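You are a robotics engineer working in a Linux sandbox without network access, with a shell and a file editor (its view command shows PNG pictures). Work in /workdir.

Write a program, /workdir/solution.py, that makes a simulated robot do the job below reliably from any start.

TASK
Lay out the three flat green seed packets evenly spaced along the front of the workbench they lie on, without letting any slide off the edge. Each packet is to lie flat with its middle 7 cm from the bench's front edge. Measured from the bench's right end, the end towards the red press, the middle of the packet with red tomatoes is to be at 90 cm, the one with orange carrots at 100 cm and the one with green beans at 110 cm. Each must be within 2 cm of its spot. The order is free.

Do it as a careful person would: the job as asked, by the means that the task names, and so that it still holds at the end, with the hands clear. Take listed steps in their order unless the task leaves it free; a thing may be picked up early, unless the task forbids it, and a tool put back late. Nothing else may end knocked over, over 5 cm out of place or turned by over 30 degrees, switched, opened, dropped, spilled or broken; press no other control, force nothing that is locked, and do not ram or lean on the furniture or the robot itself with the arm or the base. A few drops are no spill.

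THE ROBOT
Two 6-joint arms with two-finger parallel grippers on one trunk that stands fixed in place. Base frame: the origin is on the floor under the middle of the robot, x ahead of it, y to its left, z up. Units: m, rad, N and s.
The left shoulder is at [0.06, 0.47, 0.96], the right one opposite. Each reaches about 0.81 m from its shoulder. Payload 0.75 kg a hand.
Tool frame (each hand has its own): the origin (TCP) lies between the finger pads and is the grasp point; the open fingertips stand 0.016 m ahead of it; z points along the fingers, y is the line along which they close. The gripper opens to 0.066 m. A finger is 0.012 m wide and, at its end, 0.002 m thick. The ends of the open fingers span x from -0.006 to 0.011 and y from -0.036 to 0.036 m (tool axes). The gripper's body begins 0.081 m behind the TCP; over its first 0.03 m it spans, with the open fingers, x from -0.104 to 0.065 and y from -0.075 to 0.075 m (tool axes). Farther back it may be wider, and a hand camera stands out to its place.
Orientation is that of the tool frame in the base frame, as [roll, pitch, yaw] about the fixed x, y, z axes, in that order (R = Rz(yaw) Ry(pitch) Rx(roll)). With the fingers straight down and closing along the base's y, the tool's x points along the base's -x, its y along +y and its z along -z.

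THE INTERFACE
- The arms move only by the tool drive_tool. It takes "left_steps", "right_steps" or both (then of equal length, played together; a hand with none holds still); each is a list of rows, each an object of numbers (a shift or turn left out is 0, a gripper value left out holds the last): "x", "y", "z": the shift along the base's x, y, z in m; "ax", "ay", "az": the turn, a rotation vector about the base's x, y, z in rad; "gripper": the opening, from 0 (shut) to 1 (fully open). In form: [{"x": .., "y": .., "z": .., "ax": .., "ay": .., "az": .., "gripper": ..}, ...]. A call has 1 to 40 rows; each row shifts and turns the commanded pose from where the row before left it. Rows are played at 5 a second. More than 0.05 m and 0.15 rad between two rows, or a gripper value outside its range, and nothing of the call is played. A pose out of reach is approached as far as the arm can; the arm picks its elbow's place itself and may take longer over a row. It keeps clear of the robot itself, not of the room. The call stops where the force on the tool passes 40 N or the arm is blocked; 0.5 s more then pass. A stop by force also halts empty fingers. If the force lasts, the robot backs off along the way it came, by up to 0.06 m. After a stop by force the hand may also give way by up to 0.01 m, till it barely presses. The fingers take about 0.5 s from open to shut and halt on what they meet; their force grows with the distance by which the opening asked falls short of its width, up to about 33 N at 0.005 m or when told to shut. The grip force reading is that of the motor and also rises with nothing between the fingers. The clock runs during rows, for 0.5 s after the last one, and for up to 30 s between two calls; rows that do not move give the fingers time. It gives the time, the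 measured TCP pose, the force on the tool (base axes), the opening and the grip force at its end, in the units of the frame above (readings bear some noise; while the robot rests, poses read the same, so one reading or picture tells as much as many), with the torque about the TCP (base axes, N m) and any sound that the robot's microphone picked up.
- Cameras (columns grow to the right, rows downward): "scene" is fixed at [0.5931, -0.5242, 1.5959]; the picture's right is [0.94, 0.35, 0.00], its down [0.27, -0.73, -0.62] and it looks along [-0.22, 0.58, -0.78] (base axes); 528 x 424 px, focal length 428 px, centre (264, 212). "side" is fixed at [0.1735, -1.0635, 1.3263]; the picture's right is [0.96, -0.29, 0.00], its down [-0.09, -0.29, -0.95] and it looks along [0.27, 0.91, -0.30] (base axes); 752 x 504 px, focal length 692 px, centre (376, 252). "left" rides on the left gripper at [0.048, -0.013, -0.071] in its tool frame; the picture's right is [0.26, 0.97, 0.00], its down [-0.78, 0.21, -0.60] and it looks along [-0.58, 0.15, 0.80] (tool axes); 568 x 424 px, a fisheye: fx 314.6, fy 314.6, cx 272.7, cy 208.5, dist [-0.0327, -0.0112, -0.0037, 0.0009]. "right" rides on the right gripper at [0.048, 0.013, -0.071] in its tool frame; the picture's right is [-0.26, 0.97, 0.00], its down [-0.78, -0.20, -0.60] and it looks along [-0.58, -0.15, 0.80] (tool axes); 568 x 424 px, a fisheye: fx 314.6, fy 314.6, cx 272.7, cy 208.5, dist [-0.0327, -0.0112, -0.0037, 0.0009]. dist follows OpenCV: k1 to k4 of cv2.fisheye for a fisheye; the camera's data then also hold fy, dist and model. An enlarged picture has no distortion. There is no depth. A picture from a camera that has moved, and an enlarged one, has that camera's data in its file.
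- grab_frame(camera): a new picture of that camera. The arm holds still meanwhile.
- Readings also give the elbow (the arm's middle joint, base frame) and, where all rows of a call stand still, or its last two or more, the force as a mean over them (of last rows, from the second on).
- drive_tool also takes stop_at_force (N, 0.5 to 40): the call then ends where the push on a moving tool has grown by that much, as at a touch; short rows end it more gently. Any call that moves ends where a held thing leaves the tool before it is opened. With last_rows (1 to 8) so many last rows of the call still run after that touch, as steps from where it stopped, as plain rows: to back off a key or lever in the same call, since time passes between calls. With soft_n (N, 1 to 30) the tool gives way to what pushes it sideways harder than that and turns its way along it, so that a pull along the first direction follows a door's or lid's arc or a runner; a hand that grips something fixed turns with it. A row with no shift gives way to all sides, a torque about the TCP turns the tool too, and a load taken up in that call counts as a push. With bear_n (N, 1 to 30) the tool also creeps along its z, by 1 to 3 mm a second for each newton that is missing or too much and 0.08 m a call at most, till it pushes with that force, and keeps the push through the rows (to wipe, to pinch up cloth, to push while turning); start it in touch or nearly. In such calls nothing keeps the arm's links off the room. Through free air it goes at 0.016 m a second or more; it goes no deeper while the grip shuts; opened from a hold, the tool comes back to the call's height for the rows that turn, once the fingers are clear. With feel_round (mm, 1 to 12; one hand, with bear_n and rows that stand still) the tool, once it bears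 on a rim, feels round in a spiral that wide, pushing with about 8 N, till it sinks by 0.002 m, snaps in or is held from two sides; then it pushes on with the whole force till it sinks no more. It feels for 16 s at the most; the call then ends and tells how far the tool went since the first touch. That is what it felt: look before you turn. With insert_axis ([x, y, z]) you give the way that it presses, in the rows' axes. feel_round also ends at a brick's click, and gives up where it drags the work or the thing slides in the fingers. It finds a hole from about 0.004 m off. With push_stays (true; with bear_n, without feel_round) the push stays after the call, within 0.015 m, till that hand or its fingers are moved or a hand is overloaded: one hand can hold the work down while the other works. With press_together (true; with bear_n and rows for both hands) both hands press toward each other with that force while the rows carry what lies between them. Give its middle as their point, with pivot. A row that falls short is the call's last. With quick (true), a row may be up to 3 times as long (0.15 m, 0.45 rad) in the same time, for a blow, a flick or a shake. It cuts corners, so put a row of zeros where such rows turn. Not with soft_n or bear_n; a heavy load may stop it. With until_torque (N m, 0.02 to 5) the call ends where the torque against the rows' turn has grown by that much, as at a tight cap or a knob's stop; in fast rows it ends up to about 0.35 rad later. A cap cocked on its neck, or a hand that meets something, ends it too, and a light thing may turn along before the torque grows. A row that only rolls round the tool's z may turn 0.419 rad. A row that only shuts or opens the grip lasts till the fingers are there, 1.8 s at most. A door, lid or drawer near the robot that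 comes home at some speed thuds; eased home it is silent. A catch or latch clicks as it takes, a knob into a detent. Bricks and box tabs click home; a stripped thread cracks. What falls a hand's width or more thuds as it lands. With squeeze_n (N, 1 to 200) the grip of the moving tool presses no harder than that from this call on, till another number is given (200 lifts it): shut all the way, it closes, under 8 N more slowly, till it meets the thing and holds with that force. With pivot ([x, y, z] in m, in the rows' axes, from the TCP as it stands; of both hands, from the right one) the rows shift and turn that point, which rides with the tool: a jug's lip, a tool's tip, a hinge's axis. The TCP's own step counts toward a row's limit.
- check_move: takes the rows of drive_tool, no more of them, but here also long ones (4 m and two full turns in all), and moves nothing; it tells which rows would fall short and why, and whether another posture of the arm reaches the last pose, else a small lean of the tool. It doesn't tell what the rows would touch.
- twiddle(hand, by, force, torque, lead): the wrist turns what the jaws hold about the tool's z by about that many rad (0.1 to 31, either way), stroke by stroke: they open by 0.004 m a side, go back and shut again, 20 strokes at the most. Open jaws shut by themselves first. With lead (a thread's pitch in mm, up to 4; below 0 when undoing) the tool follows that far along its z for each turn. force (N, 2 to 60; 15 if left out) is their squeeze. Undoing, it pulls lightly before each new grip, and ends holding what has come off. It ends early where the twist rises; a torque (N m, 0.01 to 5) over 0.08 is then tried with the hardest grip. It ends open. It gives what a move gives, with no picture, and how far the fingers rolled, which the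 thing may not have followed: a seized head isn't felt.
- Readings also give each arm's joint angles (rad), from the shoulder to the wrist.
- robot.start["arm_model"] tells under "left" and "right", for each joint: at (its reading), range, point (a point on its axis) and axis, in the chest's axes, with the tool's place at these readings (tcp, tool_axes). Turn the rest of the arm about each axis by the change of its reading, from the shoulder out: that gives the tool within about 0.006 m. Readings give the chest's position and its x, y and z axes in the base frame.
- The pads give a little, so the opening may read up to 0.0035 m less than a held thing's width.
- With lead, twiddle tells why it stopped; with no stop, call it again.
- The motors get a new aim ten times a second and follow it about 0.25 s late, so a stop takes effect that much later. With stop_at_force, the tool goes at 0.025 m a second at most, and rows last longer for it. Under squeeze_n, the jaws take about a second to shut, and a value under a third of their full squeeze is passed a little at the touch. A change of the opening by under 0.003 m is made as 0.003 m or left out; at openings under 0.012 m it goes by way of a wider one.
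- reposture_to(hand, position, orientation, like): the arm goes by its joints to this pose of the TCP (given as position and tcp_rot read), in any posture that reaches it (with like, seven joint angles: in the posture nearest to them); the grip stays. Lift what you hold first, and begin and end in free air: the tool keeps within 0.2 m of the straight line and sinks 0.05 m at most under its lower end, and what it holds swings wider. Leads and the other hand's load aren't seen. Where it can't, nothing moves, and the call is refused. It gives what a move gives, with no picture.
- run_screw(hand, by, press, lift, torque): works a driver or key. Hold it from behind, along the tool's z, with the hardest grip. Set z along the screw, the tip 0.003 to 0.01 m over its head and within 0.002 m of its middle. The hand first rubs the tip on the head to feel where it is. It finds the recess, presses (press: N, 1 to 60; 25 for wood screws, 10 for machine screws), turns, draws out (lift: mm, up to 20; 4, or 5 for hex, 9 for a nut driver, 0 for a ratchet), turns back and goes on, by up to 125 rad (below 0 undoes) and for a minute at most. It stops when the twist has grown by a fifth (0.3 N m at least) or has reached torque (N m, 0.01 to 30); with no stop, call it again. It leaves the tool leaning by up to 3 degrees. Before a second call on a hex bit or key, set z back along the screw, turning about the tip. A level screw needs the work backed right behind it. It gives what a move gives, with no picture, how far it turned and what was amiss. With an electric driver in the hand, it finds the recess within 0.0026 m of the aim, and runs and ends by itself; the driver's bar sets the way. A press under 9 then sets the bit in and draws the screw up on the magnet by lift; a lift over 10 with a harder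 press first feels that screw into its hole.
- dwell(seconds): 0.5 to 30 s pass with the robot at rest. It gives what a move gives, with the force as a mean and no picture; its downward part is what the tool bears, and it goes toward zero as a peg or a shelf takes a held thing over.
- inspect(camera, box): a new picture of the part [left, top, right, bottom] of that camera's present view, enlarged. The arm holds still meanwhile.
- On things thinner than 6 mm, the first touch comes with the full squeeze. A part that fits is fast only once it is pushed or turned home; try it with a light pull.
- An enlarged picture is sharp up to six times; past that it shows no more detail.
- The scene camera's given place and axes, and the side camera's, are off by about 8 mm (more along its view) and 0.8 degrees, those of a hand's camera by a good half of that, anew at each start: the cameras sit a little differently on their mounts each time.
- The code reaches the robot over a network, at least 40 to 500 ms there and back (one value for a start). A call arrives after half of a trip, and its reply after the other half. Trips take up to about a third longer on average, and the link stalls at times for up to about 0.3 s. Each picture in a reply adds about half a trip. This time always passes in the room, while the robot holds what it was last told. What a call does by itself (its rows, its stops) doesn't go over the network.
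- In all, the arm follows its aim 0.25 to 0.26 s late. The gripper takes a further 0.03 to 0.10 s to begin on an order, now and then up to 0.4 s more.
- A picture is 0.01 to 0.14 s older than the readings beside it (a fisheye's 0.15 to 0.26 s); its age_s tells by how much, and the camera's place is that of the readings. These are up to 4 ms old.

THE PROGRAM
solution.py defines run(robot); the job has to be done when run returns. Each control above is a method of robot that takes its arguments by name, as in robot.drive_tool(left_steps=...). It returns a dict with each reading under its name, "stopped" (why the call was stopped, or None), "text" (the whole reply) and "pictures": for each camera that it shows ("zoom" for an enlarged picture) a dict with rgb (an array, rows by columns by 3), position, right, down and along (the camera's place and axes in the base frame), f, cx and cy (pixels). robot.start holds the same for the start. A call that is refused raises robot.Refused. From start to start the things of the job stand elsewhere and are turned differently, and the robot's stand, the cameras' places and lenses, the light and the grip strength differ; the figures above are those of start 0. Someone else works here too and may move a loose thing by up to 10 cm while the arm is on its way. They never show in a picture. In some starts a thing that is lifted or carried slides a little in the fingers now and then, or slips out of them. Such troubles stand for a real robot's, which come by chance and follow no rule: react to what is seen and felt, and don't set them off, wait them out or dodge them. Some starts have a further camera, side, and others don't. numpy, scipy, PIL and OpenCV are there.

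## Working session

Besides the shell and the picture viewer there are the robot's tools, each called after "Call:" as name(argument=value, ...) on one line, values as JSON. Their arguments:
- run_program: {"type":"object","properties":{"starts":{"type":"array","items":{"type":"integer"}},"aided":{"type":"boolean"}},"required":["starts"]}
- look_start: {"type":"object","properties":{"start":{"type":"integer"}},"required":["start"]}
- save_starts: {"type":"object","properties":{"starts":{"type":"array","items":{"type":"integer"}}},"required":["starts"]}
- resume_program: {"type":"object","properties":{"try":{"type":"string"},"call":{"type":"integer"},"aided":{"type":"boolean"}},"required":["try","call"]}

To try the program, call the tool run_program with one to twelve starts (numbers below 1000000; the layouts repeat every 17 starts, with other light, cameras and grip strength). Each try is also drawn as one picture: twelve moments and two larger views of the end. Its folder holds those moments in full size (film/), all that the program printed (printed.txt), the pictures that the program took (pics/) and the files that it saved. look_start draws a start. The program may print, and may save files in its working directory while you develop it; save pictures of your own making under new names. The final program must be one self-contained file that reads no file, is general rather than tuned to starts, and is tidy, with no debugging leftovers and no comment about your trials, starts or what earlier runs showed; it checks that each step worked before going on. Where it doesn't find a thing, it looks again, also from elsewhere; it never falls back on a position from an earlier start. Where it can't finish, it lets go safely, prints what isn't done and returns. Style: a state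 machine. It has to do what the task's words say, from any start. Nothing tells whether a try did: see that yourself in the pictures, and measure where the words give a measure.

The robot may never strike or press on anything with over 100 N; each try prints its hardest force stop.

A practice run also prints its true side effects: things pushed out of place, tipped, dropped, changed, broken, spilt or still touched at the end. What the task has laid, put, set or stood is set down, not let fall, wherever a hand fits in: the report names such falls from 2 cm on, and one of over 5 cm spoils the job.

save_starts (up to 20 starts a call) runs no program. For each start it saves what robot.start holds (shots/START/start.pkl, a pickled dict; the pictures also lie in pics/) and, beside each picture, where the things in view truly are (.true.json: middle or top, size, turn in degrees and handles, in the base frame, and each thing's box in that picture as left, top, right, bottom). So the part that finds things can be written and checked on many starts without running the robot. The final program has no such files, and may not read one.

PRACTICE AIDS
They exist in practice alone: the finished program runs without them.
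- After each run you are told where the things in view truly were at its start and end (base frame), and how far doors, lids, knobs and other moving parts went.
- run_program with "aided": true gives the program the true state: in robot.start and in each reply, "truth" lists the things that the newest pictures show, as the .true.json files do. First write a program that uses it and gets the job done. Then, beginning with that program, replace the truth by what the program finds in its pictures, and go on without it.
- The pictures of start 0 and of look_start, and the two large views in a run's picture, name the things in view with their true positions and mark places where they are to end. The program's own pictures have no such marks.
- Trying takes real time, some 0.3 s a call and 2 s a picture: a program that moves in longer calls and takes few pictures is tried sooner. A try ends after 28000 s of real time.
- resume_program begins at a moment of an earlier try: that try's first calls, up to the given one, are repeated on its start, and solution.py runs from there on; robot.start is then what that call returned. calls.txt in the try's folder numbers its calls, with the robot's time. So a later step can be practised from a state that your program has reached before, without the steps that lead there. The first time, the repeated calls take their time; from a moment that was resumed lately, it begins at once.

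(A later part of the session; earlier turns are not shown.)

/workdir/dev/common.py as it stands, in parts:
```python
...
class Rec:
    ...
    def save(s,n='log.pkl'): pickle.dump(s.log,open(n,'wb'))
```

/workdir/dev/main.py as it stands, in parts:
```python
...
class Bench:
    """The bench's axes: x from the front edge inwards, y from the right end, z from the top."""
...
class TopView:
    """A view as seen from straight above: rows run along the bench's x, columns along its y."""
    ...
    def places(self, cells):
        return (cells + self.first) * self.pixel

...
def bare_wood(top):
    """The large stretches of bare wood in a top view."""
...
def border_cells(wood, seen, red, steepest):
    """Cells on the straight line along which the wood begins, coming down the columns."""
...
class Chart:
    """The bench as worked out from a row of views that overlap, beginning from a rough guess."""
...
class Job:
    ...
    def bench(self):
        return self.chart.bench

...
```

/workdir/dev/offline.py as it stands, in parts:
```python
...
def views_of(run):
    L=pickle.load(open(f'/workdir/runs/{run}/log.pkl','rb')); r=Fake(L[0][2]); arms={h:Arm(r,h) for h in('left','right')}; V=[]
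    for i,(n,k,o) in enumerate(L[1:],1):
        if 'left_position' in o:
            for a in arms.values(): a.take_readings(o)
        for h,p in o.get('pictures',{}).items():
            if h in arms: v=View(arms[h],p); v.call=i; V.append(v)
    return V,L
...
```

Call:
run_program(starts=[119,120,122,124,129,130,131,132,133,134,135])

```text
start 119: the program ran to its end; ended at 137 s after 93 calls; force stops 0; side effects: none; picture: runs/018_start119/film.png
truly, at the start (base frame, m): seed packet middle [0.547, -0.035, 0.861], turned -90.0 degrees; machine bench top [0.55, 0.03, 0.86], turned -90.0 degrees; seed packet middle [0.562, -0.239, 0.861], turned -90.0 degrees; seed packet middle [0.537, 0.27, 0.861], turned -90.0 degrees; wire wheel shield middle [0.617, 0.2, 1.105], turned to -0.0 degrees (shut 0.0, open 80.0); bench grinder stop button middle [0.648, 0.32, 0.91], slid to -0.0 (shut 0.0, open 0.003); bench grinder start button middle [0.648, 0.38, 0.91], slid to -0.0 (shut 0.0, open 0.003); wire wheel middle [0.73, 0.2, 1.01], turned to 0.0 degrees (shut 0.0, open 360.0); disc sander power switch middle [0.722, -0.28, 0.889], turned to -9.0 degrees (shut -9.0, open 9.0)
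truly, at the end (base frame, m): seed packet middle [0.55, 0.034, 0.861], turned -91.0 degrees; machine bench top [0.55, 0.03, 0.86], turned -90.0 degrees; seed packet middle [0.552, -0.068, 0.861], turned -89.0 degrees; seed packet middle [0.552, 0.13, 0.861], turned -89.0 degrees; wire wheel shield middle [0.617, 0.2, 1.105], turned to -0.0 degrees (shut 0.0, open 80.0); bench grinder stop button middle [0.648, 0.32, 0.91], slid to -0.0 (shut 0.0, open 0.003); wire wheel middle [0.73, 0.2, 1.01], turned to 0.0 degrees (shut 0.0, open 360.0); bench grinder start button middle [0.648, 0.38, 0.91], slid to -0.0 (shut 0.0, open 0.003); grinding wheel shield middle [0.663, 0.5, 1.159], turned to 80.0 degrees (shut 0.0, open 80.0); sanding disc middle [0.78, -0.19, 1.05], turned to 0.0 degrees (shut 0.0, open 360.0)
truly, parts that move: wire wheel shield turns from 0 (shut) to 80 (open) degrees: -0 at the start, -0 to -0 on the way, -0 at the end; bench grinder stop button slides from 0 (shut) to 3 (open) mm: -0 at the start, -0 to -0 on the way, -0 at the end; bench grinder start button slides from 0 (shut) to 3 (open) mm: -0 at the start, -0 to -0 on the way, -0 at the end; wire wheel turns from 0 (shut) to 360 (open) degrees: 0 at the start, 0 to 0 on the way, 0 at the end; disc sander power switch turns from -9 (shut) to 9 (open) degrees: -9 at the start, -9 to -9 on the way, -9 at the end; grinding wheel shield turns from 0 (shut) to 80 (open) degrees: 80 at the start, 80 to 80 on the way, 80 at the end; nail slides from 0 (shut) to 23 (open) mm: 0 at the start, 0 to 0 on the way, 0 at the end; grinding wheel turns from 0 (shut) to 360 (open) degrees: 0 at the start, 0 to 0 on the way, 0 at the end
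Done: the packet with tomatoes is seen 3 mm from its spot.
Done: the packet with carrots is seen 4 mm from its spot.
Done: the packet with beans is seen 2 mm from its spot.

start 120: the program ran to its end; ended at 205 s after 103 calls; force stops 0; side effects: none; picture: runs/018_start120/film.png
truly, at the start (base frame, m): seed packet middle [0.544, -0.04, 0.861], turned -90.0 degrees; machine bench top [0.55, 0.08, 0.86], turned -90.0 degrees; seed packet middle [0.559, -0.191, 0.861], turned -90.0 degrees; seed packet middle [0.588, 0.346, 0.861], turned -90.0 degrees; pressed bearing middle [0.61, -0.8, 0.91], slid to 0.0 (shut 0.0, open 0.011); bearing housing middle [0.61, -0.8, 0.882], turned -90.0 degrees; wire wheel shield middle [0.617, 0.25, 1.105], turned to -0.0 degrees (shut 0.0, open 80.0); arbor press ram middle [0.69, -0.64, 1.096], slid to -0.0 (shut 0.0, open 0.067); machine bench top right drawer middle [0.685, -0.595, 0.737], slid to 0.0 (shut 0.0, open 0.424); bench grinder stop button middle [0.648, 0.37, 0.91], slid to -0.0 (shut 0.0, open 0.003); wire wheel middle [0.73, 0.25, 1.01], turned to 0.0 degrees (shut 0.0, open 360.0)
truly, at the end (base frame, m): seed packet middle [0.551, 0.084, 0.861], turned -89.0 degrees; machine bench top [0.55, 0.08, 0.86], turned -90.0 degrees; seed packet middle [0.547, -0.017, 0.861], turned -89.0 degrees; seed packet middle [0.548, 0.175, 0.861], turned -92.0 degrees; wire wheel shield middle [0.617, 0.25, 1.105], turned to -0.0 degrees (shut 0.0, open 80.0); bench grinder stop button middle [0.648, 0.37, 0.91], slid to -0.0 (shut 0.0, open 0.003); wire wheel middle [0.73, 0.25, 1.01], turned to 0.0 degrees (shut 0.0, open 360.0); bench grinder start button middle [0.648, 0.43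, 0.91], slid to -0.0 (shut 0.0, open 0.003); grinding wheel shield middle [0.662, 0.55, 1.159], turned to 80.0 degrees (shut 0.0, open 80.0); sanding disc middle [0.78, -0.14, 1.05], turned to 0.0 degrees (shut 0.0, open 360.0)
truly, parts that move: pressed bearing slides from 0 (shut) to 11 (open) mm: 0 at the start, 0 to 0 on the way, 0 at the end; wire wheel shield turns from 0 (shut) to 80 (open) degrees: -0 at the start, -0 to -0 on the way, -0 at the end; arbor press ram slides from 0 (shut) to 67 (open) mm: -0 at the start, -0 to -0 on the way, -0 at the end; machine bench top right drawer slides from 0 (shut) to 424 (open) mm: 0 at the start, 0 to 0 on the way, 0 at the end; bench grinder stop button slides from 0 (shut) to 3 (open) mm: -0 at the start, -0 to -0 on the way, -0 at the end; wire wheel turns from 0 (shut) to 360 (open) degrees: 0 at the start, 0 to 0 on the way, 0 at the end; bench grinder start button slides from 0 (shut) to 3 (open) mm: -0 at the start, -0 to -0 on the way, -0 at the end; grinding wheel turns from 0 (shut) to 360 (open) degrees: 0 at the start, 0 to 0 on the way, 0 at the end
Done: the packet with tomatoes is seen 4 mm from its spot.
Done: the packet with carrots is seen 5 mm from its spot.
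Done: the packet with beans is seen 6 mm from its spot.

start 122: the program ran to its end; ended at 136 s after 95 calls; force stops 0; side effects: none; picture: runs/018_start122/film.png
truly, at the start (base frame, m): seed packet middle [0.628, -0.117, 0.861], turned -90.0 degrees; machine bench top [0.6, -0.02, 0.86], turned -90.0 degrees; seed packet middle [0.583, -0.347, 0.861], turned -90.0 degrees; seed packet middle [0.592, 0.212, 0.861], turned -90.0 degrees; wire wheel shield middle [0.667, 0.15, 1.105], turned to -0.0 degrees (shut 0.0, open 80.0)
truly, at the end (base frame, m): seed packet middle [0.599, -0.019, 0.861], turned -90.0 degrees; machine bench top [0.6, -0.02, 0.86], turned -90.0 degrees; seed packet middle [0.601, -0.12, 0.861], turned -91.0 degrees; seed packet middle [0.6, 0.075, 0.861], turned -90.0 degrees; wire wheel shield middle [0.667, 0.15, 1.105], turned to -0.0 degrees (shut 0.0, open 80.0); bench grinder stop button middle [0.698, 0.27, 0.91], slid to -0.0 (shut 0.0, open 0.003); wire wheel middle [0.78, 0.15, 1.01], turned to 0.0 degrees (shut 0.0, open 360.0); bench grinder start button middle [0.698, 0.33, 0.91], slid to -0.0 (shut 0.0, open 0.003); sanding disc middle [0.83, -0.24, 1.05], turned to 0.0 degrees (shut 0.0, open 360.0); grinding wheel shield middle [0.712, 0.45, 1.159], turned to 80.0 degrees (shut 0.0, open 80.0)
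truly, parts that move: wire wheel shield turns from 0 (shut) to 80 (open) degrees: -0 at the start, -0 to -0 on the way, -0 at the end; grinding wheel shield turns from 0 (shut) to 80 (open) degrees: 80 at the start, 80 to 80 on the way, 80 at the end; bench grinder start button slides from 0 (shut) to 3 (open) mm: -0 at the start, -0 to -0 on the way, -0 at the end; bench grinder stop button slides from 0 (shut) to 3 (open) mm: -0 at the start, -0 to -0 on the way, -0 at the end; grinding wheel turns from 0 (shut) to 360 (open) degrees: 0 at the start, 0 to 0 on the way, 0 at the end; arbor press ram slides from 0 (shut) to 67 (open) mm: -0 at the start, -0 to -0 on the way, -0 at the end; pressed bearing slides from 0 (shut) to 11 (open) mm: 0 at the start, 0 to 0 on the way, 0 at the end; wire wheel turns from 0 (shut) to 360 (open) degrees: 0 at the start, 0 to 0 on the way, 0 at the end
Done: the packet with tomatoes is seen 1 mm from its spot.
Done: the packet with carrots is seen 4 mm from its spot.
Done: the packet with beans is seen 3 mm from its spot.

start 124: the program ran to its end; ended at 203 s after 122 calls; force stops 0; side effects: none; picture: runs/018_start124/film.png
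truly, at the start (base frame, m): seed packet middle [0.589, -0.108, 0.861], turned -90.0 degrees; machine bench top [0.6, 0.03, 0.86], turned -90.0 degrees; seed packet middle [0.583, -0.29, 0.861], turned -90.0 degrees; seed packet middle [0.585, 0.295, 0.861], turned -90.0 degrees; wire wheel shield middle [0.667, 0.2, 1.105], turned to -0.0 degrees (shut 0.0, open 80.0); pressed bearing middle [0.66, -0.85, 0.91], slid to 0.0 (shut 0.0, open 0.011); bearing housing middle [0.66, -0.85, 0.882], turned -90.0 degrees; arbor press ram middle [0.74, -0.69, 1.096], slid to -0.0 (shut 0.0, open 0.067); bench grinder stop button middle [0.698, 0.32, 0.91], slid to -0.0 (shut 0.0, open 0.003); wire wheel middle [0.78, 0.2, 1.01], turned to 0.0 degrees (shut 0.0, open 360.0)
truly, at the end (base frame, m): seed packet middle [0.601, 0.034, 0.861], turned -89.0 degrees; machine bench top [0.6, 0.03, 0.86], turned -90.0 degrees; seed packet middle [0.601, -0.066, 0.861], turned -88.0 degrees; seed packet middle [0.601, 0.129, 0.861], turned -89.0 degrees; wire wheel shield middle [0.667, 0.2, 1.105], turned to -0.0 degrees (shut 0.0, open 80.0); bench grinder stop button middle [0.698, 0.32, 0.91], slid to -0.0 (shut 0.0, open 0.003); wire wheel middle [0.78, 0.2, 1.01], turned to 0.0 degrees (shut 0.0, open 360.0); bench grinder start button middle [0.698, 0.38, 0.91], slid to -0.0 (shut 0.0, open 0.003); grinding wheel shield middle [0.712, 0.5, 1.159], turned to 80.0 degrees (shut 0.0, open 80.0)
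truly, parts that move: wire wheel shield turns from 0 (shut) to 80 (open) degrees: -0 at the start, -0 to -0 on the way, -0 at the end; pressed bearing slides from 0 (shut) to 11 (open) mm: 0 at the start, 0 to 0 on the way, 0 at the end; arbor press ram slides from 0 (shut) to 67 (open) mm: -0 at the start, -0 to -0 on the way, -0 at the end; bench grinder stop button slides from 0 (shut) to 3 (open) mm: -0 at the start, -0 to -0 on the way, -0 at the end; wire wheel turns from 0 (shut) to 360 (open) degrees: 0 at the start, 0 to 0 on the way, 0 at the end; nail slides from 0 (shut) to 23 (open) mm: 0 at the start, 0 to 0 on the way, 0 at the end; bench grinder start button slides from 0 (shut) to 3 (open) mm: -0 at the start, -0 to -0 on the way, -0 at the end; grinding wheel turns from 0 (shut) to 360 (open) degrees: 0 at the start, 0 to 0 on the way, 0 at the end
Done: the packet with tomatoes is seen 3 mm from its spot.
Done: the packet with carrots is seen 3 mm from its spot.
Done: the packet with beans is seen 2 mm from its spot.

start 129: the program ran to its end; ended at 330 s after 229 calls; force stops 0; side effects: none; picture: runs/018_start129/film.png
truly, at the start (base frame, m): seed packet middle [0.596, -0.107, 0.861], turned -90.0 degrees; machine bench top [0.6, -0.02, 0.86], turned -90.0 degrees; seed packet middle [0.585, -0.2, 0.861], turned -90.0 degrees; seed packet middle [0.589, 0.215, 0.861], turned -90.0 degrees; wire wheel shield middle [0.667, 0.15, 1.105], turned to -0.0 degrees (shut 0.0, open 80.0); bench grinder stop button middle [0.698, 0.27, 0.91], slid to -0.0 (shut 0.0, open 0.003); bench grinder start button middle [0.698, 0.33, 0.91], slid to -0.0 (shut 0.0, open 0.003); pressed bearing middle [0.66, -0.9, 0.91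], slid to 0.0 (shut 0.0, open 0.011); bearing housing middle [0.66, -0.9, 0.882], turned -90.0 degrees; wire wheel middle [0.78, 0.15, 1.01], turned to 0.0 degrees (shut 0.0, open 360.0); arbor press ram middle [0.74, -0.74, 1.096], slid to -0.0 (shut 0.0, open 0.067)
truly, at the end (base frame, m): seed packet middle [0.597, -0.018, 0.861], turned -89.0 degrees; machine bench top [0.6, -0.02, 0.86], turned -90.0 degrees; seed packet middle [0.599, -0.117, 0.861], turned -89.0 degrees; seed packet middle [0.6, 0.079, 0.861], turned -91.0 degrees; wire wheel shield middle [0.667, 0.15, 1.105], turned to -0.0 degrees (shut 0.0, open 80.0); bench grinder stop button middle [0.698, 0.27, 0.91], slid to -0.0 (shut 0.0, open 0.003); wire wheel middle [0.78, 0.15, 1.01], turned to 0.0 degrees (shut 0.0, open 360.0); bench grinder start button middle [0.698, 0.33, 0.91], slid to -0.0 (shut 0.0, open 0.003); grinding wheel shield middle [0.712, 0.45, 1.159], turned to 80.0 degrees (shut 0.0, open 80.0); sanding disc middle [0.83, -0.24, 1.05], turned to 0.0 degrees (shut 0.0, open 360.0)
truly, parts that move: wire wheel shield turns from 0 (shut) to 80 (open) degrees: -0 at the start, -0 to -0 on the way, -0 at the end; bench grinder stop button slides from 0 (shut) to 3 (open) mm: -0 at the start, -0 to -0 on the way, -0 at the end; bench grinder start button slides from 0 (shut) to 3 (open) mm: -0 at the start, -0 to -0 on the way, -0 at the end; pressed bearing slides from 0 (shut) to 11 (open) mm: 0 at the start, 0 to 0 on the way, 0 at the end; wire wheel turns from 0 (shut) to 360 (open) degrees: 0 at the start, 0 to 0 on the way, 0 at the end; arbor press ram slides from 0 (shut) to 67 (open) mm: -0 at the start, -0 to -0 on the way, -0 at the end; nail slides from 0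 (shut) to 23 (open) mm: 0 at the start, 0 to 0 on the way, 0 at the end; grinding wheel shield turns from 0 (shut) to 80 (open) degrees: 80 at the start, 80 to 80 on the way, 80 at the end
Trouble: the packet with tomatoes no longer lies where it was seen.
Trouble: the packet with tomatoes no longer lies where it was seen.
Trouble: the packet with tomatoes no longer lies where it was seen.
Trouble: the packet with tomatoes no longer lies where it was seen.
Trouble: the packet with tomatoes no longer lies where it was seen.
Trouble: the packet with tomatoes no longer lies where it was seen.
Trouble: the packet with tomatoes no longer lies where it was seen.
Done: the packet with tomatoes is seen 3 mm from its spot.
Done: the packet with carrots is seen 3 mm from its spot.
Done: the packet with beans is seen 2 mm from its spot.

start 130: the program ran to its end; ended at 159 s after 111 calls; force stops 0; side effects: none; picture: runs/018_start130/film.png
truly, at the start (base frame, m): seed packet middle [0.563, -0.099, 0.861], turned -90.0 degrees; machine bench top [0.55, -0.02, 0.86], turned -90.0 degrees; seed packet middle [0.543, -0.203, 0.861], turned -90.0 degrees; seed packet middle [0.544, 0.245, 0.861], turned -90.0 degrees; wire wheel shield middle [0.617, 0.15, 1.105], turned to -0.0 degrees (shut 0.0, open 80.0); bench grinder stop button middle [0.648, 0.27, 0.91], slid to -0.0 (shut 0.0, open 0.003); bench grinder start button middle [0.648, 0.33, 0.91], slid to -0.0 (shut 0.0, open 0.003); wire wheel middle [0.73, 0.15, 1.01], turned to 0.0 degrees (shut 0.0, open 360.0)
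truly, at the end (base frame, m): seed packet middle [0.55, -0.017, 0.861], turned -90.0 degrees; machine bench top [0.55, -0.02, 0.86], turned -90.0 degrees; seed packet middle [0.55, -0.116, 0.861], turned -90.0 degrees; seed packet middle [0.55, 0.078, 0.861], turned -92.0 degrees; wire wheel shield middle [0.617, 0.15, 1.105], turned to -0.0 degrees (shut 0.0, open 80.0); bench grinder stop button middle [0.648, 0.27, 0.91], slid to -0.0 (shut 0.0, open 0.003); wire wheel middle [0.73, 0.15, 1.01], turned to 0.0 degrees (shut 0.0, open 360.0); bench grinder start button middle [0.648, 0.33, 0.91], slid to -0.0 (shut 0.0, open 0.003); grinding wheel shield middle [0.662, 0.45, 1.159], turned to 80.0 degrees (shut 0.0, open 80.0); sanding disc middle [0.78, -0.24, 1.05], turned to 0.0 degrees (shut 0.0, open 360.0)
truly, parts that move: wire wheel shield turns from 0 (shut) to 80 (open) degrees: -0 at the start, -0 to -0 on the way, -0 at the end; bench grinder stop button slides from 0 (shut) to 3 (open) mm: -0 at the start, -0 to -0 on the way, -0 at the end; bench grinder start button slides from 0 (shut) to 3 (open) mm: -0 at the start, -0 to -0 on the way, -0 at the end; wire wheel turns from 0 (shut) to 360 (open) degrees: 0 at the start, 0 to 0 on the way, 0 at the end; grinding wheel shield turns from 0 (shut) to 80 (open) degrees: 80 at the start, 80 to 80 on the way, 80 at the end; nail slides from 0 (shut) to 23 (open) mm: 0 at the start, 0 to 0 on the way, 0 at the end; grinding wheel turns from 0 (shut) to 360 (open) degrees: 0 at the start, 0 to 0 on the way, 0 at the end; disc sander power switch turns from -9 (shut) to 9 (open) degrees: -9 at the start, -9 to -9 on the way, -9 at the end
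Trouble: the packet with beans no longer lies where it was seen.
Done: the packet with tomatoes is seen 4 mm from its spot.
Done: the packet with carrots is seen 3 mm from its spot.
Done: the packet with beans is seen 3 mm from its spot.

start 131: the program ran to its end; ended at 145 s after 95 calls; force stops 0; side effects: none; picture: runs/018_start131/film.png
truly, at the start (base frame, m): seed packet middle [0.541, -0.09, 0.861], turned -90.0 degrees; machine bench top [0.55, -0.02, 0.86], turned -90.0 degrees; seed packet middle [0.57, -0.2, 0.861], turned -90.0 degrees; seed packet middle [0.532, 0.249, 0.861], turned -90.0 degrees; wire wheel shield middle [0.617, 0.15, 1.105], turned to -0.0 degrees (shut 0.0, open 80.0); bench grinder stop button middle [0.648, 0.27, 0.91], slid to -0.0 (shut 0.0, open 0.003); bench grinder start button middle [0.648, 0.33, 0.91], slid to -0.0 (shut 0.0, open 0.003); wire wheel middle [0.73, 0.15, 1.01], turned to 0.0 degrees (shut 0.0, open 360.0)
truly, at the end (base frame, m): seed packet middle [0.55, -0.016, 0.861], turned -90.0 degrees; machine bench top [0.55, -0.02, 0.86], turned -90.0 degrees; seed packet middle [0.549, -0.118, 0.861], turned -89.0 degrees; seed packet middle [0.549, 0.076, 0.861], turned -90.0 degrees; wire wheel shield middle [0.617, 0.15, 1.105], turned to -0.0 degrees (shut 0.0, open 80.0); bench grinder stop button middle [0.648, 0.27, 0.91], slid to -0.0 (shut 0.0, open 0.003); wire wheel middle [0.73, 0.15, 1.01], turned to 0.0 degrees (shut 0.0, open 360.0); bench grinder start button middle [0.648, 0.33, 0.91], slid to -0.0 (shut 0.0, open 0.003); grinding wheel shield middle [0.662, 0.45, 1.159], turned to 80.0 degrees (shut 0.0, open 80.0); sanding disc middle [0.78, -0.24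, 1.05], turned to 0.0 degrees (shut 0.0, open 360.0)
truly, parts that move: wire wheel shield turns from 0 (shut) to 80 (open) degrees: -0 at the start, -0 to -0 on the way, -0 at the end; bench grinder stop button slides from 0 (shut) to 3 (open) mm: -0 at the start, -0 to -0 on the way, -0 at the end; bench grinder start button slides from 0 (shut) to 3 (open) mm: -0 at the start, -0 to -0 on the way, -0 at the end; wire wheel turns from 0 (shut) to 360 (open) degrees: 0 at the start, 0 to 0 on the way, 0 at the end; grinding wheel shield turns from 0 (shut) to 80 (open) degrees: 80 at the start, 80 to 80 on the way, 80 at the end; nail slides from 0 (shut) to 23 (open) mm: 0 at the start, 0 to 0 on the way, 0 at the end; grinding wheel turns from 0 (shut) to 360 (open) degrees: 0 at the start, 0 to 0 on the way, 0 at the end; sanding disc turns from 0 (shut) to 360 (open) degrees: 0 at the start, 0 to 0 on the way, 0 at the end
Done: the packet with tomatoes is seen 3 mm from its spot.
Done: the packet with carrots is seen 5 mm from its spot.
Done: the packet with beans is seen 2 mm from its spot.

start 132: the program ran to its end; ended at 143 s after 101 calls; force stops 0; side effects: none; picture: runs/018_start132/film.png
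truly, at the start (base frame, m): seed packet middle [0.602, -0.153, 0.861], turned -90.0 degrees; machine bench top [0.6, -0.02, 0.86], turned -90.0 degrees; seed packet middle [0.626, -0.35, 0.861], turned -90.0 degrees; seed packet middle [0.647, 0.227, 0.861], turned -90.0 degrees; wire wheel shield middle [0.667, 0.15, 1.105], turned to -0.0 degrees (shut 0.0, open 80.0)
truly, at the end (base frame, m): seed packet middle [0.598, -0.018, 0.861], turned -89.0 degrees; machine bench top [0.6, -0.02, 0.86], turned -90.0 degrees; seed packet middle [0.598, -0.118, 0.861], turned -88.0 degrees; seed packet middle [0.598, 0.074, 0.861], turned -92.0 degrees; wire wheel shield middle [0.667, 0.15, 1.105], turned to -0.0 degrees (shut 0.0, open 80.0); bench grinder stop button middle [0.698, 0.27, 0.91], slid to -0.0 (shut 0.0, open 0.003); wire wheel middle [0.78, 0.15, 1.01], turned to 0.0 degrees (shut 0.0, open 360.0); bench grinder start button middle [0.698, 0.33, 0.91], slid to -0.0 (shut 0.0, open 0.003); sanding disc middle [0.83, -0.24, 1.05], turned to 0.0 degrees (shut 0.0, open 360.0); grinding wheel shield middle [0.712, 0.45, 1.159], turned to 80.0 degrees (shut 0.0, open 80.0)
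truly, parts that move: wire wheel shield turns from 0 (shut) to 80 (open) degrees: -0 at the start, -0 to -0 on the way, -0 at the end; grinding wheel shield turns from 0 (shut) to 80 (open) degrees: 80 at the start, 80 to 80 on the way, 80 at the end; bench grinder start button slides from 0 (shut) to 3 (open) mm: -0 at the start, -0 to -0 on the way, -0 at the end; bench grinder stop button slides from 0 (shut) to 3 (open) mm: -0 at the start, -0 to -0 on the way, -0 at the end; grinding wheel turns from 0 (shut) to 360 (open) degrees: 0 at the start, 0 to 0 on the way, 0 at the end; arbor press ram slides from 0 (shut) to 67 (open) mm: -0 at the start, -0 to -0 on the way, -0 at the end; pressed bearing slides from 0 (shut) to 11 (open) mm: 0 at the start, 0 to 0 on the way, 0 at the end; wire wheel turns from 0 (shut) to 360 (open) degrees: 0 at the start, 0 to 0 on the way, 0 at the end
Done: the packet with tomatoes is seen 4 mm from its spot.
Done: the packet with carrots is seen 4 mm from its spot.
Done: the packet with beans is seen 4 mm from its spot.

start 133: the program ran to its end; ended at 84 s after 54 calls; force stops 0; side effects: none; picture: runs/018_start133/film.png
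truly, at the start (base frame, m): seed packet middle [0.585, -0.073, 0.861], turned -90.0 degrees; machine bench top [0.55, 0.03, 0.86], turned -90.0 degrees; seed packet middle [0.535, -0.158, 0.861], turned -90.0 degrees; seed packet middle [0.55, 0.275, 0.861], turned -90.0 degrees; wire wheel shield middle [0.617, 0.2, 1.105], turned to -0.0 degrees (shut 0.0, open 80.0); bench grinder stop button middle [0.648, 0.32, 0.91], slid to -0.0 (shut 0.0, open 0.003); wire wheel middle [0.73, 0.2, 1.01], turned to 0.0 degrees (shut 0.0, open 360.0); bench grinder start button middle [0.648, 0.38, 0.91], slid to -0.0 (shut 0.0, open 0.003); disc sander power switch middle [0.723, -0.28, 0.889], turned to -9.0 degrees (shut -9.0, open 9.0)
truly, at the end (base frame, m): seed packet middle [0.585, -0.073, 0.861], turned -90.0 degrees; machine bench top [0.55, 0.03, 0.86], turned -90.0 degrees; seed packet middle [0.535, -0.158, 0.861], turned -90.0 degrees; seed packet middle [0.55, 0.275, 0.861], turned -90.0 degrees; wire wheel shield middle [0.617, 0.2, 1.105], turned to -0.0 degrees (shut 0.0, open 80.0); pressed bearing middle [0.61, -0.85, 0.91], slid to 0.0 (shut 0.0, open 0.011); bearing housing middle [0.61, -0.85, 0.882], turned -90.0 degrees; bench grinder stop button middle [0.648, 0.32, 0.91], slid to -0.0 (shut 0.0, open 0.003); bench grinder start button middle [0.648, 0.38, 0.91], slid to -0.0 (shut 0.0, open 0.003); grinding wheel shield middle [0.662, 0.5, 1.159], turned to 80.0 degrees (shut 0.0, open 80.0); arbor press ram middle [0.69, -0.69, 1.096], slid to -0.0 (shut 0.0, open 0.067)
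truly, parts that move: wire wheel shield turns from 0 (shut) to 80 (open) degrees: -0 at the start, -0 to -0 on the way, -0 at the end; bench grinder stop button slides from 0 (shut) to 3 (open) mm: -0 at the start, -0 to -0 on the way, -0 at the end; wire wheel turns from 0 (shut) to 360 (open) degrees: 0 at the start, 0 to 0 on the way, 0 at the end; bench grinder start button slides from 0 (shut) to 3 (open) mm: -0 at the start, -0 to -0 on the way, -0 at the end; disc sander power switch turns from -9 (shut) to 9 (open) degrees: -9 at the start, -9 to -9 on the way, -9 at the end; grinding wheel shield turns from 0 (shut) to 80 (open) degrees: 80 at the start, 80 to 80 on the way, 80 at the end; nail slides from 0 (shut) to 23 (open) mm: 0 at the start, 0 to 0 on the way, 0 at the end; grinding wheel turns from 0 (shut) to 360 (open) degrees: 0 at the start, 0 to 0 on the way, 0 at the end
Trouble: the bench's right end is not found.
Trouble: the bench's right end is not found.
Trouble: the bench's right end is not found.
Not done: the packet with tomatoes was not found.
Not done: the packet with carrots was not found.
Not done: the packet with beans was not found.

start 134: the program ran to its end; ended at 158 s after 112 calls; force stops 0; side effects: none; picture: runs/018_start134/film.png
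truly, at the start (base frame, m): seed packet middle [0.538, -0.042, 0.861], turned -90.0 degrees; machine bench top [0.55, 0.03, 0.86], turned -90.0 degrees; seed packet middle [0.564, -0.205, 0.861], turned -90.0 degrees; seed packet middle [0.548, 0.296, 0.861], turned -90.0 degrees; wire wheel shield middle [0.617, 0.2, 1.105], turned to -0.0 degrees (shut 0.0, open 80.0); bench grinder stop button middle [0.648, 0.32, 0.91], slid to -0.0 (shut 0.0, open 0.003); bench grinder start button middle [0.648, 0.38, 0.91], slid to -0.0 (shut 0.0, open 0.003); wire wheel middle [0.73, 0.2, 1.01], turned to 0.0 degrees (shut 0.0, open 360.0); grinding wheel shield middle [0.662, 0.5, 1.159], turned to 80.0 degrees (shut 0.0, open 80.0); disc sander power switch middle [0.723, -0.28, 0.889], turned to -9.0 degrees (shut -9.0, open 9.0)
truly, at the end (base frame, m): seed packet middle [0.549, 0.032, 0.861], turned -90.0 degrees; machine bench top [0.55, 0.03, 0.86], turned -90.0 degrees; seed packet middle [0.549, -0.067, 0.861], turned -88.0 degrees; seed packet middle [0.55, 0.127, 0.861], turned -89.0 degrees; wire wheel shield middle [0.617, 0.2, 1.105], turned to -0.0 degrees (shut 0.0, open 80.0); bench grinder stop button middle [0.648, 0.32, 0.91], slid to -0.0 (shut 0.0, open 0.003); wire wheel middle [0.73, 0.2, 1.01], turned to 0.0 degrees (shut 0.0, open 360.0); bench grinder start button middle [0.648, 0.38, 0.91], slid to -0.0 (shut 0.0, open 0.003); grinding wheel shield middle [0.662, 0.5, 1.159], turned to 80.0 degrees (shut 0.0, open 80.0); sanding disc middle [0.78, -0.19, 1.05], turned to 0.0 degrees (shut 0.0, open 360.0)
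truly, parts that move: wire wheel shield turns from 0 (shut) to 80 (open) degrees: -0 at the start, -0 to -0 on the way, -0 at the end; bench grinder stop button slides from 0 (shut) to 3 (open) mm: -0 at the start, -0 to -0 on the way, -0 at the end; bench grinder start button slides from 0 (shut) to 3 (open) mm: -0 at the start, -0 to -0 on the way, -0 at the end; wire wheel turns from 0 (shut) to 360 (open) degrees: 0 at the start, 0 to 0 on the way, 0 at the end; grinding wheel shield turns from 0 (shut) to 80 (open) degrees: 80 at the start, 80 to 80 on the way, 80 at the end; disc sander power switch turns from -9 (shut) to 9 (open) degrees: -9 at the start, -9 to -9 on the way, -9 at the end; grinding wheel turns from 0 (shut) to 360 (open) degrees: 0 at the start, 0 to 0 on the way, 0 at the end; nail slides from 0 (shut) to 23 (open) mm: 0 at the start, 0 to 0 on the way, 0 at the end
Trouble: the packet with beans no longer lies where it was seen.
Done: the packet with tomatoes is seen 4 mm from its spot.
Done: the packet with carrots is seen 3 mm from its spot.
Done: the packet with beans is seen 2 mm from its spot.

start 135: the program ran to its end; ended at 171 s after 118 calls; force stops 0; side effects: none; picture: runs/018_start135/film.png
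truly, at the start (base frame, m): seed packet middle [0.558, -0.08, 0.861], turned -90.0 degrees; machine bench top [0.55, -0.02, 0.86], turned -90.0 degrees; seed packet middle [0.542, -0.318, 0.861], turned -90.0 degrees; seed packet middle [0.588, 0.233, 0.861], turned -90.0 degrees; wire wheel shield middle [0.617, 0.15, 1.105], turned to -0.0 degrees (shut 0.0, open 80.0); disc sander power switch middle [0.722, -0.33, 0.889], turned to -9.0 degrees (shut -9.0, open 9.0); sanding disc middle [0.78, -0.24, 1.05], turned to 0.0 degrees (shut 0.0, open 360.0)
truly, at the end (base frame, m): seed packet middle [0.55, -0.019, 0.861], turned -89.0 degrees; machine bench top [0.55, -0.02, 0.86], turned -90.0 degrees; seed packet middle [0.546, -0.118, 0.861], turned -89.0 degrees; seed packet middle [0.55, 0.078, 0.861], turned -91.0 degrees; wire wheel shield middle [0.617, 0.15, 1.105], turned to -0.0 degrees (shut 0.0, open 80.0); bench grinder stop button middle [0.648, 0.27, 0.91], slid to -0.0 (shut 0.0, open 0.003); wire wheel middle [0.73, 0.15, 1.01], turned to 0.0 degrees (shut 0.0, open 360.0); bench grinder start button middle [0.648, 0.33, 0.91], slid to -0.0 (shut 0.0, open 0.003); grinding wheel shield middle [0.662, 0.45, 1.159], turned to 80.0 degrees (shut 0.0, open 80.0); sanding disc middle [0.78, -0.24, 1.05], turned to 0.0 degrees (shut 0.0, open 360.0)
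truly, parts that move: wire wheel shield turns from 0 (shut) to 80 (open) degrees: -0 at the start, -0 to -0 on the way, -0 at the end; disc sander power switch turns from -9 (shut) to 9 (open) degrees: -9 at the start, -9 to -9 on the way, -9 at the end; sanding disc turns from 0 (shut) to 360 (open) degrees: 0 at the start, 0 to 0 on the way, 0 at the end; grinding wheel shield turns from 0 (shut) to 80 (open) degrees: 80 at the start, 80 to 80 on the way, 80 at the end; nail slides from 0 (shut) to 23 (open) mm: 0 at the start, 0 to 0 on the way, 0 at the end; bench grinder start button slides from 0 (shut) to 3 (open) mm: -0 at the start, -0 to -0 on the way, -0 at the end; grinding wheel turns from 0 (shut) to 360 (open) degrees: 0 at the start, 0 to 0 on the way, 0 at the end; bench grinder stop button slides from 0 (shut) to 3 (open) mm: -0 at the start, -0 to -0 on the way, -0 at the end
Trouble: the packet with carrots no longer lies where it was seen.
Done: the packet with tomatoes is seen 4 mm from its spot.
Done: the packet with carrots is seen 1 mm from its spot.
Done: the packet with beans is seen 3 mm from its spot.
```

```bash
cd /workdir; cat runs/018_start129/trace.txt | grep -v '^recover\|^lift'; cat runs/018_start133/trace.txt; ls runs/018_start133/pics | head -40; cat dev/offline.py
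```

```text
survey calls 1-18 41s [  545.  -1017.4   861.9] yaw 0.0052 th 0.0417
refine calls 19-24 25s [  542.3 -1017.7   859.9] yaw 0.0046 th 0.0358
look calls 25-28 14s beans [  59.6 1233.7] -0 carrots [ 66.2 912.3] -0 tomatoes [ 55.3 819.5] -0
plan calls 29-28 0s beans left off [-24.6  15. ] way [  59.6 1233.7   70.  1223.2   70.  1100. ]
approach calls 29-31 9s tip [  35.5 1247.3   19.1] up 1 maxF 15
press calls 32-38 9s tip [  36.9 1249.2    5.1] up 15 maxF 15
confirm calls 39-39 1s  peek [0.7 0.2 1.  0. ] [0.8 0.9]
drag calls 40-43 11s tip [  48.3 1116.2    5.4] up 15 maxF 20
look calls 47-50 10s beans [  69.9 1098.1] -0 carrots [ 66.2 912.4] -0 tomatoes [ 55.2 819.6] 0
plan calls 51-50 0s carrots right off [-30. -15.] way [  66.2  912.4   70.   916.2   70.  1000. ]
approach calls 51-53 9s tip [ 37.5 897.9  21. ] up -1 maxF 15
press calls 54-61 11s tip [ 36.9 896.3   0.4] up 11 maxF 18
confirm calls 62-62 1s  peek [0.  0.1 0.  1. ] [6.5 6.2]
drag calls 63-65 7s tip [ 40.1 982.3   0.4] up 11 maxF 22
look calls 70-73 9s beans [  70.  1098.2] -0 carrots [  66.6 1000.6] 1 tomatoes [ 55.2 819.5] 0
plan calls 74-73 0s tomatoes right off [-20.2 -15. ] way [ 55.2 819.5  70.  834.3  70.  900. ]
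approach calls 74-76 8s tip [ 35.2 803.8  19. ] up -1 maxF 15
press calls 77-84 10s tip [ 36.  803.2   0.6] up 13 maxF 15
confirm calls 85-85 1s  peek [0.  0.2 0.  1. ] [5.9 5. ]
look calls 89-92 9s beans [  70.  1098.3] -0 carrots [  66.7 1001. ] 1 tomatoes [ 55.8 820.5] -0
plan calls 93-92 0s tomatoes right off [-20.8 -15. ] way [ 55.8 820.5  70.  834.7  70.  900. ]
approach calls 93-95 9s tip [ 35.3 805.9  20.1] up 0 maxF 15
press calls 96-103 11s tip [ 35.8 804.4   0.2] up 13 maxF 15
confirm calls 104-104 1s  peek [0.  0.2 0.  1. ] [7.6 4.4]
look calls 108-111 8s beans [  70.3 1098.1] -1 carrots [  66.8 1000.8] 1 tomatoes [ 56.6 820.6] -0
plan calls 112-111 0s tomatoes right off [-21.6 -15. ] way [ 56.6 820.6  70.  834.1  70.  900. ]
approach calls 112-114 8s tip [ 36.8 805.2  22.1] up 2 maxF 14
press calls 115-123 11s tip [ 36.8 804.    0.5] up 17 maxF 19
confirm calls 124-124 1s  peek [0.  0.2 0.  1. ] [6.8 4.8]
look calls 128-131 8s beans [  69.8 1097.9] -0 carrots [  66.6 1000.7] 1 tomatoes [ 57.7 820.9] -0
plan calls 132-131 0s tomatoes right off [-22.7 -15. ] way [ 57.7 820.9  70.  833.1  70.  900. ]
approach calls 132-134 8s tip [ 36.1 806.2  18.4] up -0 maxF 14
press calls 135-142 10s tip [ 36.1 804.2   0.5] up 14 maxF 16
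confirm calls 143-143 1s  peek [0.  0.2 0.  1. ] [6.2 4.5]
look calls 147-150 9s beans [  69.9 1098.4] -0 carrots [  66.7 1000.7] 1 tomatoes [ 58.1 821.2] -0
plan calls 151-150 0s tomatoes right off [-23.1 -15. ] way [ 58.1 821.2  70.  833.1  70.  900. ]
approach calls 151-153 9s tip [ 35.6 805.3  19.4] up -2 maxF 14
press calls 154-161 12s tip [ 37.6 805.3   0.4] up 11 maxF 18
confirm calls 162-162 1s  peek [0.  0.2 0.  1. ] [8.2 4.9]
look calls 166-169 10s beans [  69.5 1098.4] -1 carrots [  66.9 1000.6] 1 tomatoes [ 60.7 821.8] -0
plan calls 170-169 0s tomatoes right off [-25.7 -15. ] way [ 60.7 821.8  70.  831.1  70.  900. ]
approach calls 170-172 10s tip [ 36.5 807.1  20.9] up -1 maxF 14
press calls 173-180 12s tip [ 36.8 805.8   0.4] up 11 maxF 17
confirm calls 181-181 1s  peek [0.  0.2 0.  1. ] [7.  5.2]
look calls 185-188 10s beans [  70.3 1098. ] -1 carrots [  67.1 1000.8] 1 tomatoes [ 61.7 822.5] -0
plan calls 189-188 0s tomatoes right off [-26.7 -15. ] way [ 61.7 822.5  70.  830.9  70.  900. ]
approach calls 189-191 10s tip [ 36.4 808.3  19.6] up -2 maxF 14
press calls 192-199 12s tip [ 36.6 806.8   0.4] up 12 maxF 17
confirm calls 200-200 1s  peek [0.  0.2 0.  1. ] [6.3 4.1]
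look calls 204-207 9s beans [  69.7 1098.1] -1 carrots [  66.9 1000.9] 1 tomatoes [ 61.7 822.7] -0
plan calls 208-207 0s tomatoes right off [-26.7 -15. ] way [ 61.7 822.7  70.  830.9  70.  900. ]
approach calls 208-210 10s tip [ 35.8 806.8  20.6] up -3 maxF 15
press calls 211-218 13s tip [ 36.3 805.5   0.4] up 9 maxF 15
confirm calls 219-219 1s  peek [0.  0.2 0.  1. ] [7.2 4.8]
drag calls 220-222 8s tip [ 44.6 882.8   0.3] up 10 maxF 18
look calls 226-229 9s beans [  69.8 1098.2] -1 carrots [  66.7 1000.7] 1 tomatoes [ 68.8 902.9] 1
plan calls 230-229 0s 
report calls 230-229 0s 
survey calls 1-18 47s 
recover calls 19-18 0s 
survey calls 19-36 43s 
recover calls 37-36 0s 
survey calls 37-54 44s 
recover calls 55-54 0s 
report calls 55-54 0s 
000_left.json
000_left.png
000_right.json
000_right.png
000_scene.json
000_scene.png
000_side.json
000_side.png
002_left.json
002_left.png
005_right.json
005_right.png
007_right.json
007_right.png
010_right.json
010_right.png
012_right.json
012_right.png
015_right.json
015_right.png
017_right.json
017_right.png
020_left.json
020_left.png
022_left.json
022_left.png
025_left.json
025_left.png
028_right.json
028_right.png
030_right.json
030_right.png
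033_right.json
033_right.png
035_right.json
035_right.png
038_right.json
038_right.png
040_right.json
040_right.png
import sys,pickle,glob,time,os; sys.path.insert(0,'/workdir/dev')
from main import *
import main
np.set_printoptions(precision=1,suppress=True,linewidth=200)
class Fake:
    def __init__(s,start): s.start=start
def views_of(run):
    L=pickle.load(open(f'/workdir/runs/{run}/log.pkl','rb')); r=Fake(L[0][2]); arms={h:Arm(r,h) for h in('left','right')}; V=[]
    for i,(n,k,o) in enumerate(L[1:],1):
        if 'left_position' in o:
            for a in arms.values(): a.take_readings(o)
        for h,p in o.get('pictures',{}).items():
            if h in arms: v=View(arms[h],p); v.call=i; V.append(v)
    return V,L
def truth(T):
    top=[t['top'] for t in T if t['name']=='machine bench'][0]
    org=np.array([top[0]-.07,top[1]-1,top[2]])
    P=sorted([np.array(t['centre'])[:2]-org[:2] for t in T if t['name']=='seed packet'],key=lambda p:p[1])
    return org,dict(zip(('tomatoes','carrots','beans'),P))
if __name__=='__main__':
  for run in sys.argv[1:]:
    run=os.path.basename(run); V,L=views_of(run); org,P=truth(L[0][2]['truth']); t=time.time()
    far=[v for v in V if v.read.place[2]>1.11]
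    try:
        c=Chart(far,Bench([.5,0,.86]))
        for v in V:
            if v not in far: v.error=v.effects@v.arm.flaws
        c=Chart(V,c.bench); far=V
    except Trouble as e: print(run,e); continue
    print(run,(c.bench.origin-org)*1e3,round(time.time()-t,1))
    for v in V:
        if v not in far: v.error=v.effects@v.arm.flaws; e=v.error; c.locate(v)
        out=[f'{p.kind[0]}{(p.middle-P[p.kind])*1e3} {np.degrees(p.turn):.0f} d{p.doubt:.1f}' for p in find_packets(v,c.bench)]
        if out: print('   ',v.call,*out,sep='  ')
```

```bash
cd /workdir && cat dev/sheet.py; python3 dev/sheet.py /tmp/s.png runs/018_start133/pics/0{10,12,15,17}_right.png; python3 - <<'E'
import sys; sys.path.insert(0,'/workdir/dev')
from offline import *
V,L=views_of('018_start129')
from PIL import Image
ims=[np.asarray(v.rgb,np.uint8) for v in V if v.call in (39,62,85,219)]
Image.fromarray(np.vstack([np.hstack(ims[:2]),np.hstack(ims[2:])])).save('/tmp/t.png')
E
```

```text
import sys,cv2,numpy as np,glob,os
def sheet(files,out,cols=3,w=568,h=424):
    ims=[]
    for f in files:
        im=cv2.imread(f); k=min(w/im.shape[1],h/im.shape[0]); im=cv2.resize(im,None,fx=k,fy=k,interpolation=cv2.INTER_AREA)
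        c=np.zeros((h,w,3),np.uint8); c[:im.shape[0],:im.shape[1]]=im[:h,:w]
        cv2.putText(c,os.path.basename(f)[:-4],(5,18),0,0.55,(0,255,255),2); ims.append(c)
    while len(ims)%cols: ims.append(np.zeros_like(ims[0]))
    cv2.imwrite(out,np.vstack([np.hstack(ims[i:i+cols]) for i in range(0,len(ims),cols)]))
if __name__=='__main__': sheet(sys.argv[2:],sys.argv[1])
```

View /tmp/s.png

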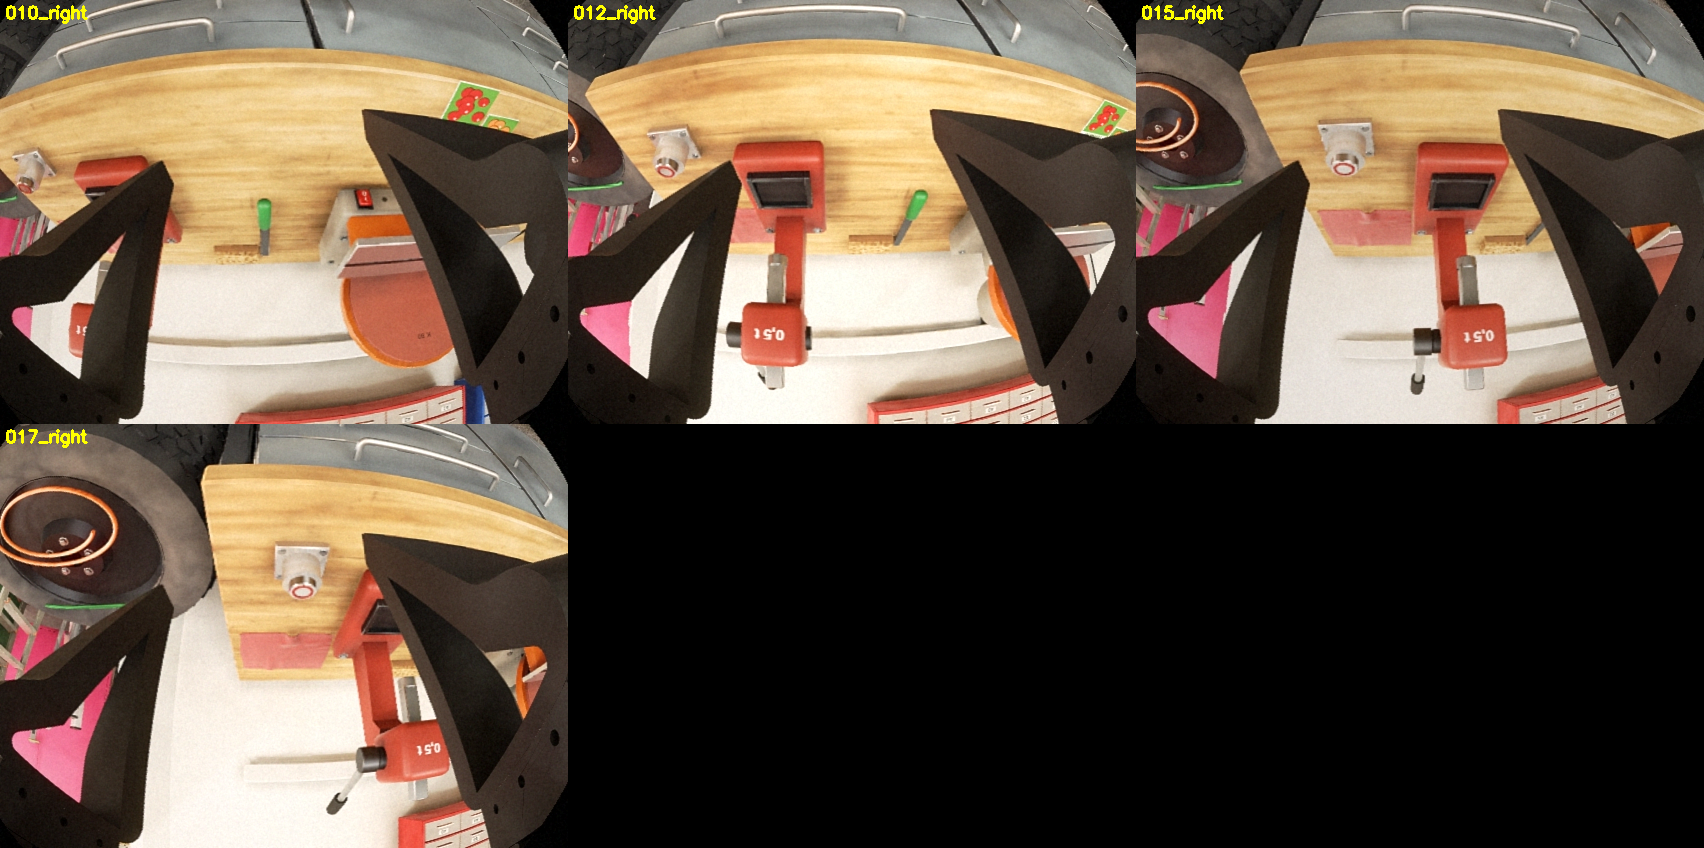

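View /tmp/t.png

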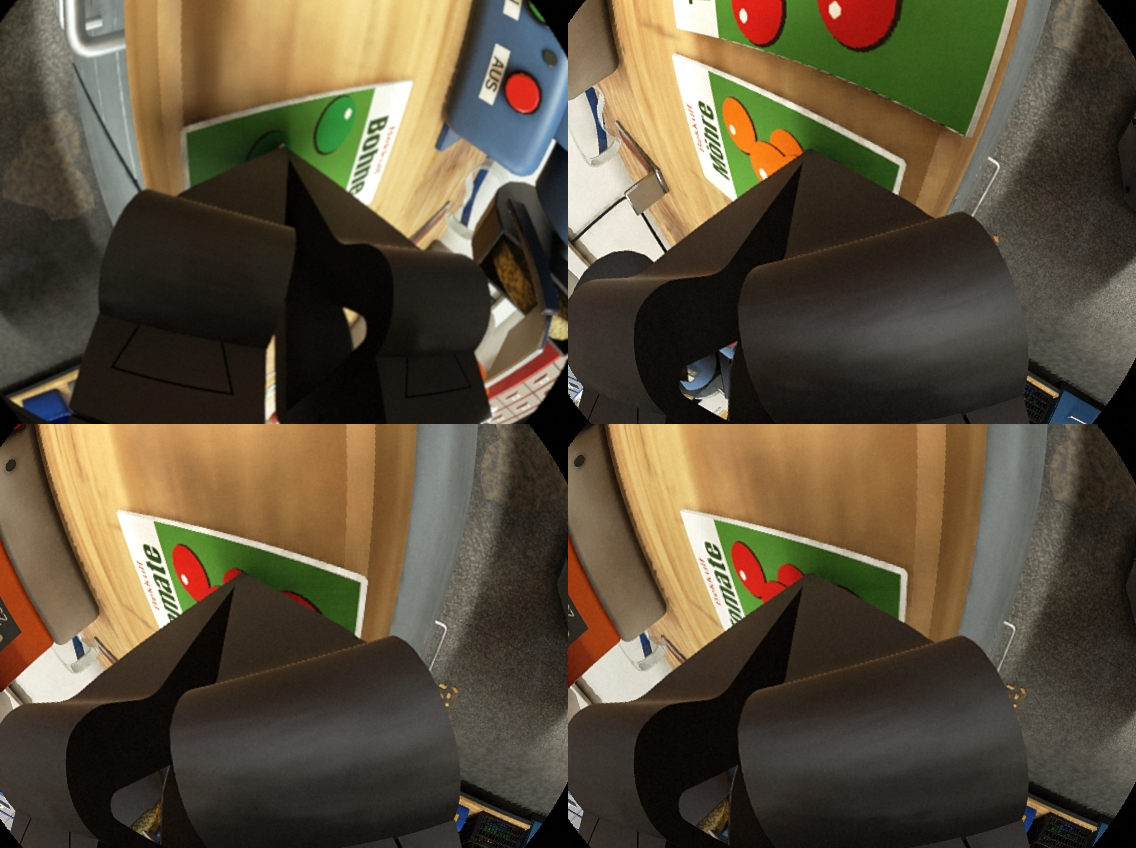

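```bash
cd /workdir && OMP_NUM_THREADS=1 python3 - <<'E'
import sys; sys.path.insert(0,'/workdir/dev')
from offline import *
V,L=views_of('018_start133')
V=V[:9]
ims=[]
orig=main.settle_on_end
def spy(views,bench):
    print('bench',bench.origin,bench.yaw,bench.thickness)
    for view in sorted(views, key=lambda view: view.read.place[1])[:4]:
        top = TopView(view, bench, (0.0, 0.16), 0.0015, 0.4)
        w=bare_wood(top)
        cells = border_cells(w.T, top.seen.T, top.rgb[..., 0].T, 0.2)[:, ::-1]
        im=top.rgb.astype(np.uint8).copy()
        for r,c in cells: im[int(r),int(c)]=(255,0,255)
        ims.append(np.hstack([im,np.dstack([w*255]*3).astype(np.uint8)]))
        pl=top.places(cells)
        print(view.call,len(cells),pl.min(0)*1e3 if len(pl) else '',pl.max(0)*1e3 if len(pl) else '',top.eye*1e3)
    return orig(views,bench)
main.settle_on_end=spy
try: Chart(V,Bench([.5,0,.86]))
except Trouble as e: print(e)
from PIL import Image
Image.fromarray(np.vstack(ims)).resize((1599,4*107*3//2)).save('/tmp/s.png')
v=[v for v in V if v.call==14][0]
print(v.rgb[130,180],v.rgb[150,190],v.rgb[100,195],v.rgb[130,230])
E
```

```text
bench [0.5 0.  0.9] -0.004058085356531943 0.039858166076691445
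14 47 [   31.5 -1050.4] [  156.  -1044.3] [-199.4 -905.7  285.2]
12 50 [   10.5 -1025. ] [  148.5 -1008.7] [-197.8 -784.3  282.9]
10 74 [   7.5 -978. ] [ 157.5 -973.6] [-201.3 -621.7  286.7]
8 0   [-202.5 -459.7  290.8]
the bench's right end is not found
[146. 124. 108.] [127. 109.  95.] [99. 86. 73.] [243. 205. 134.]
```

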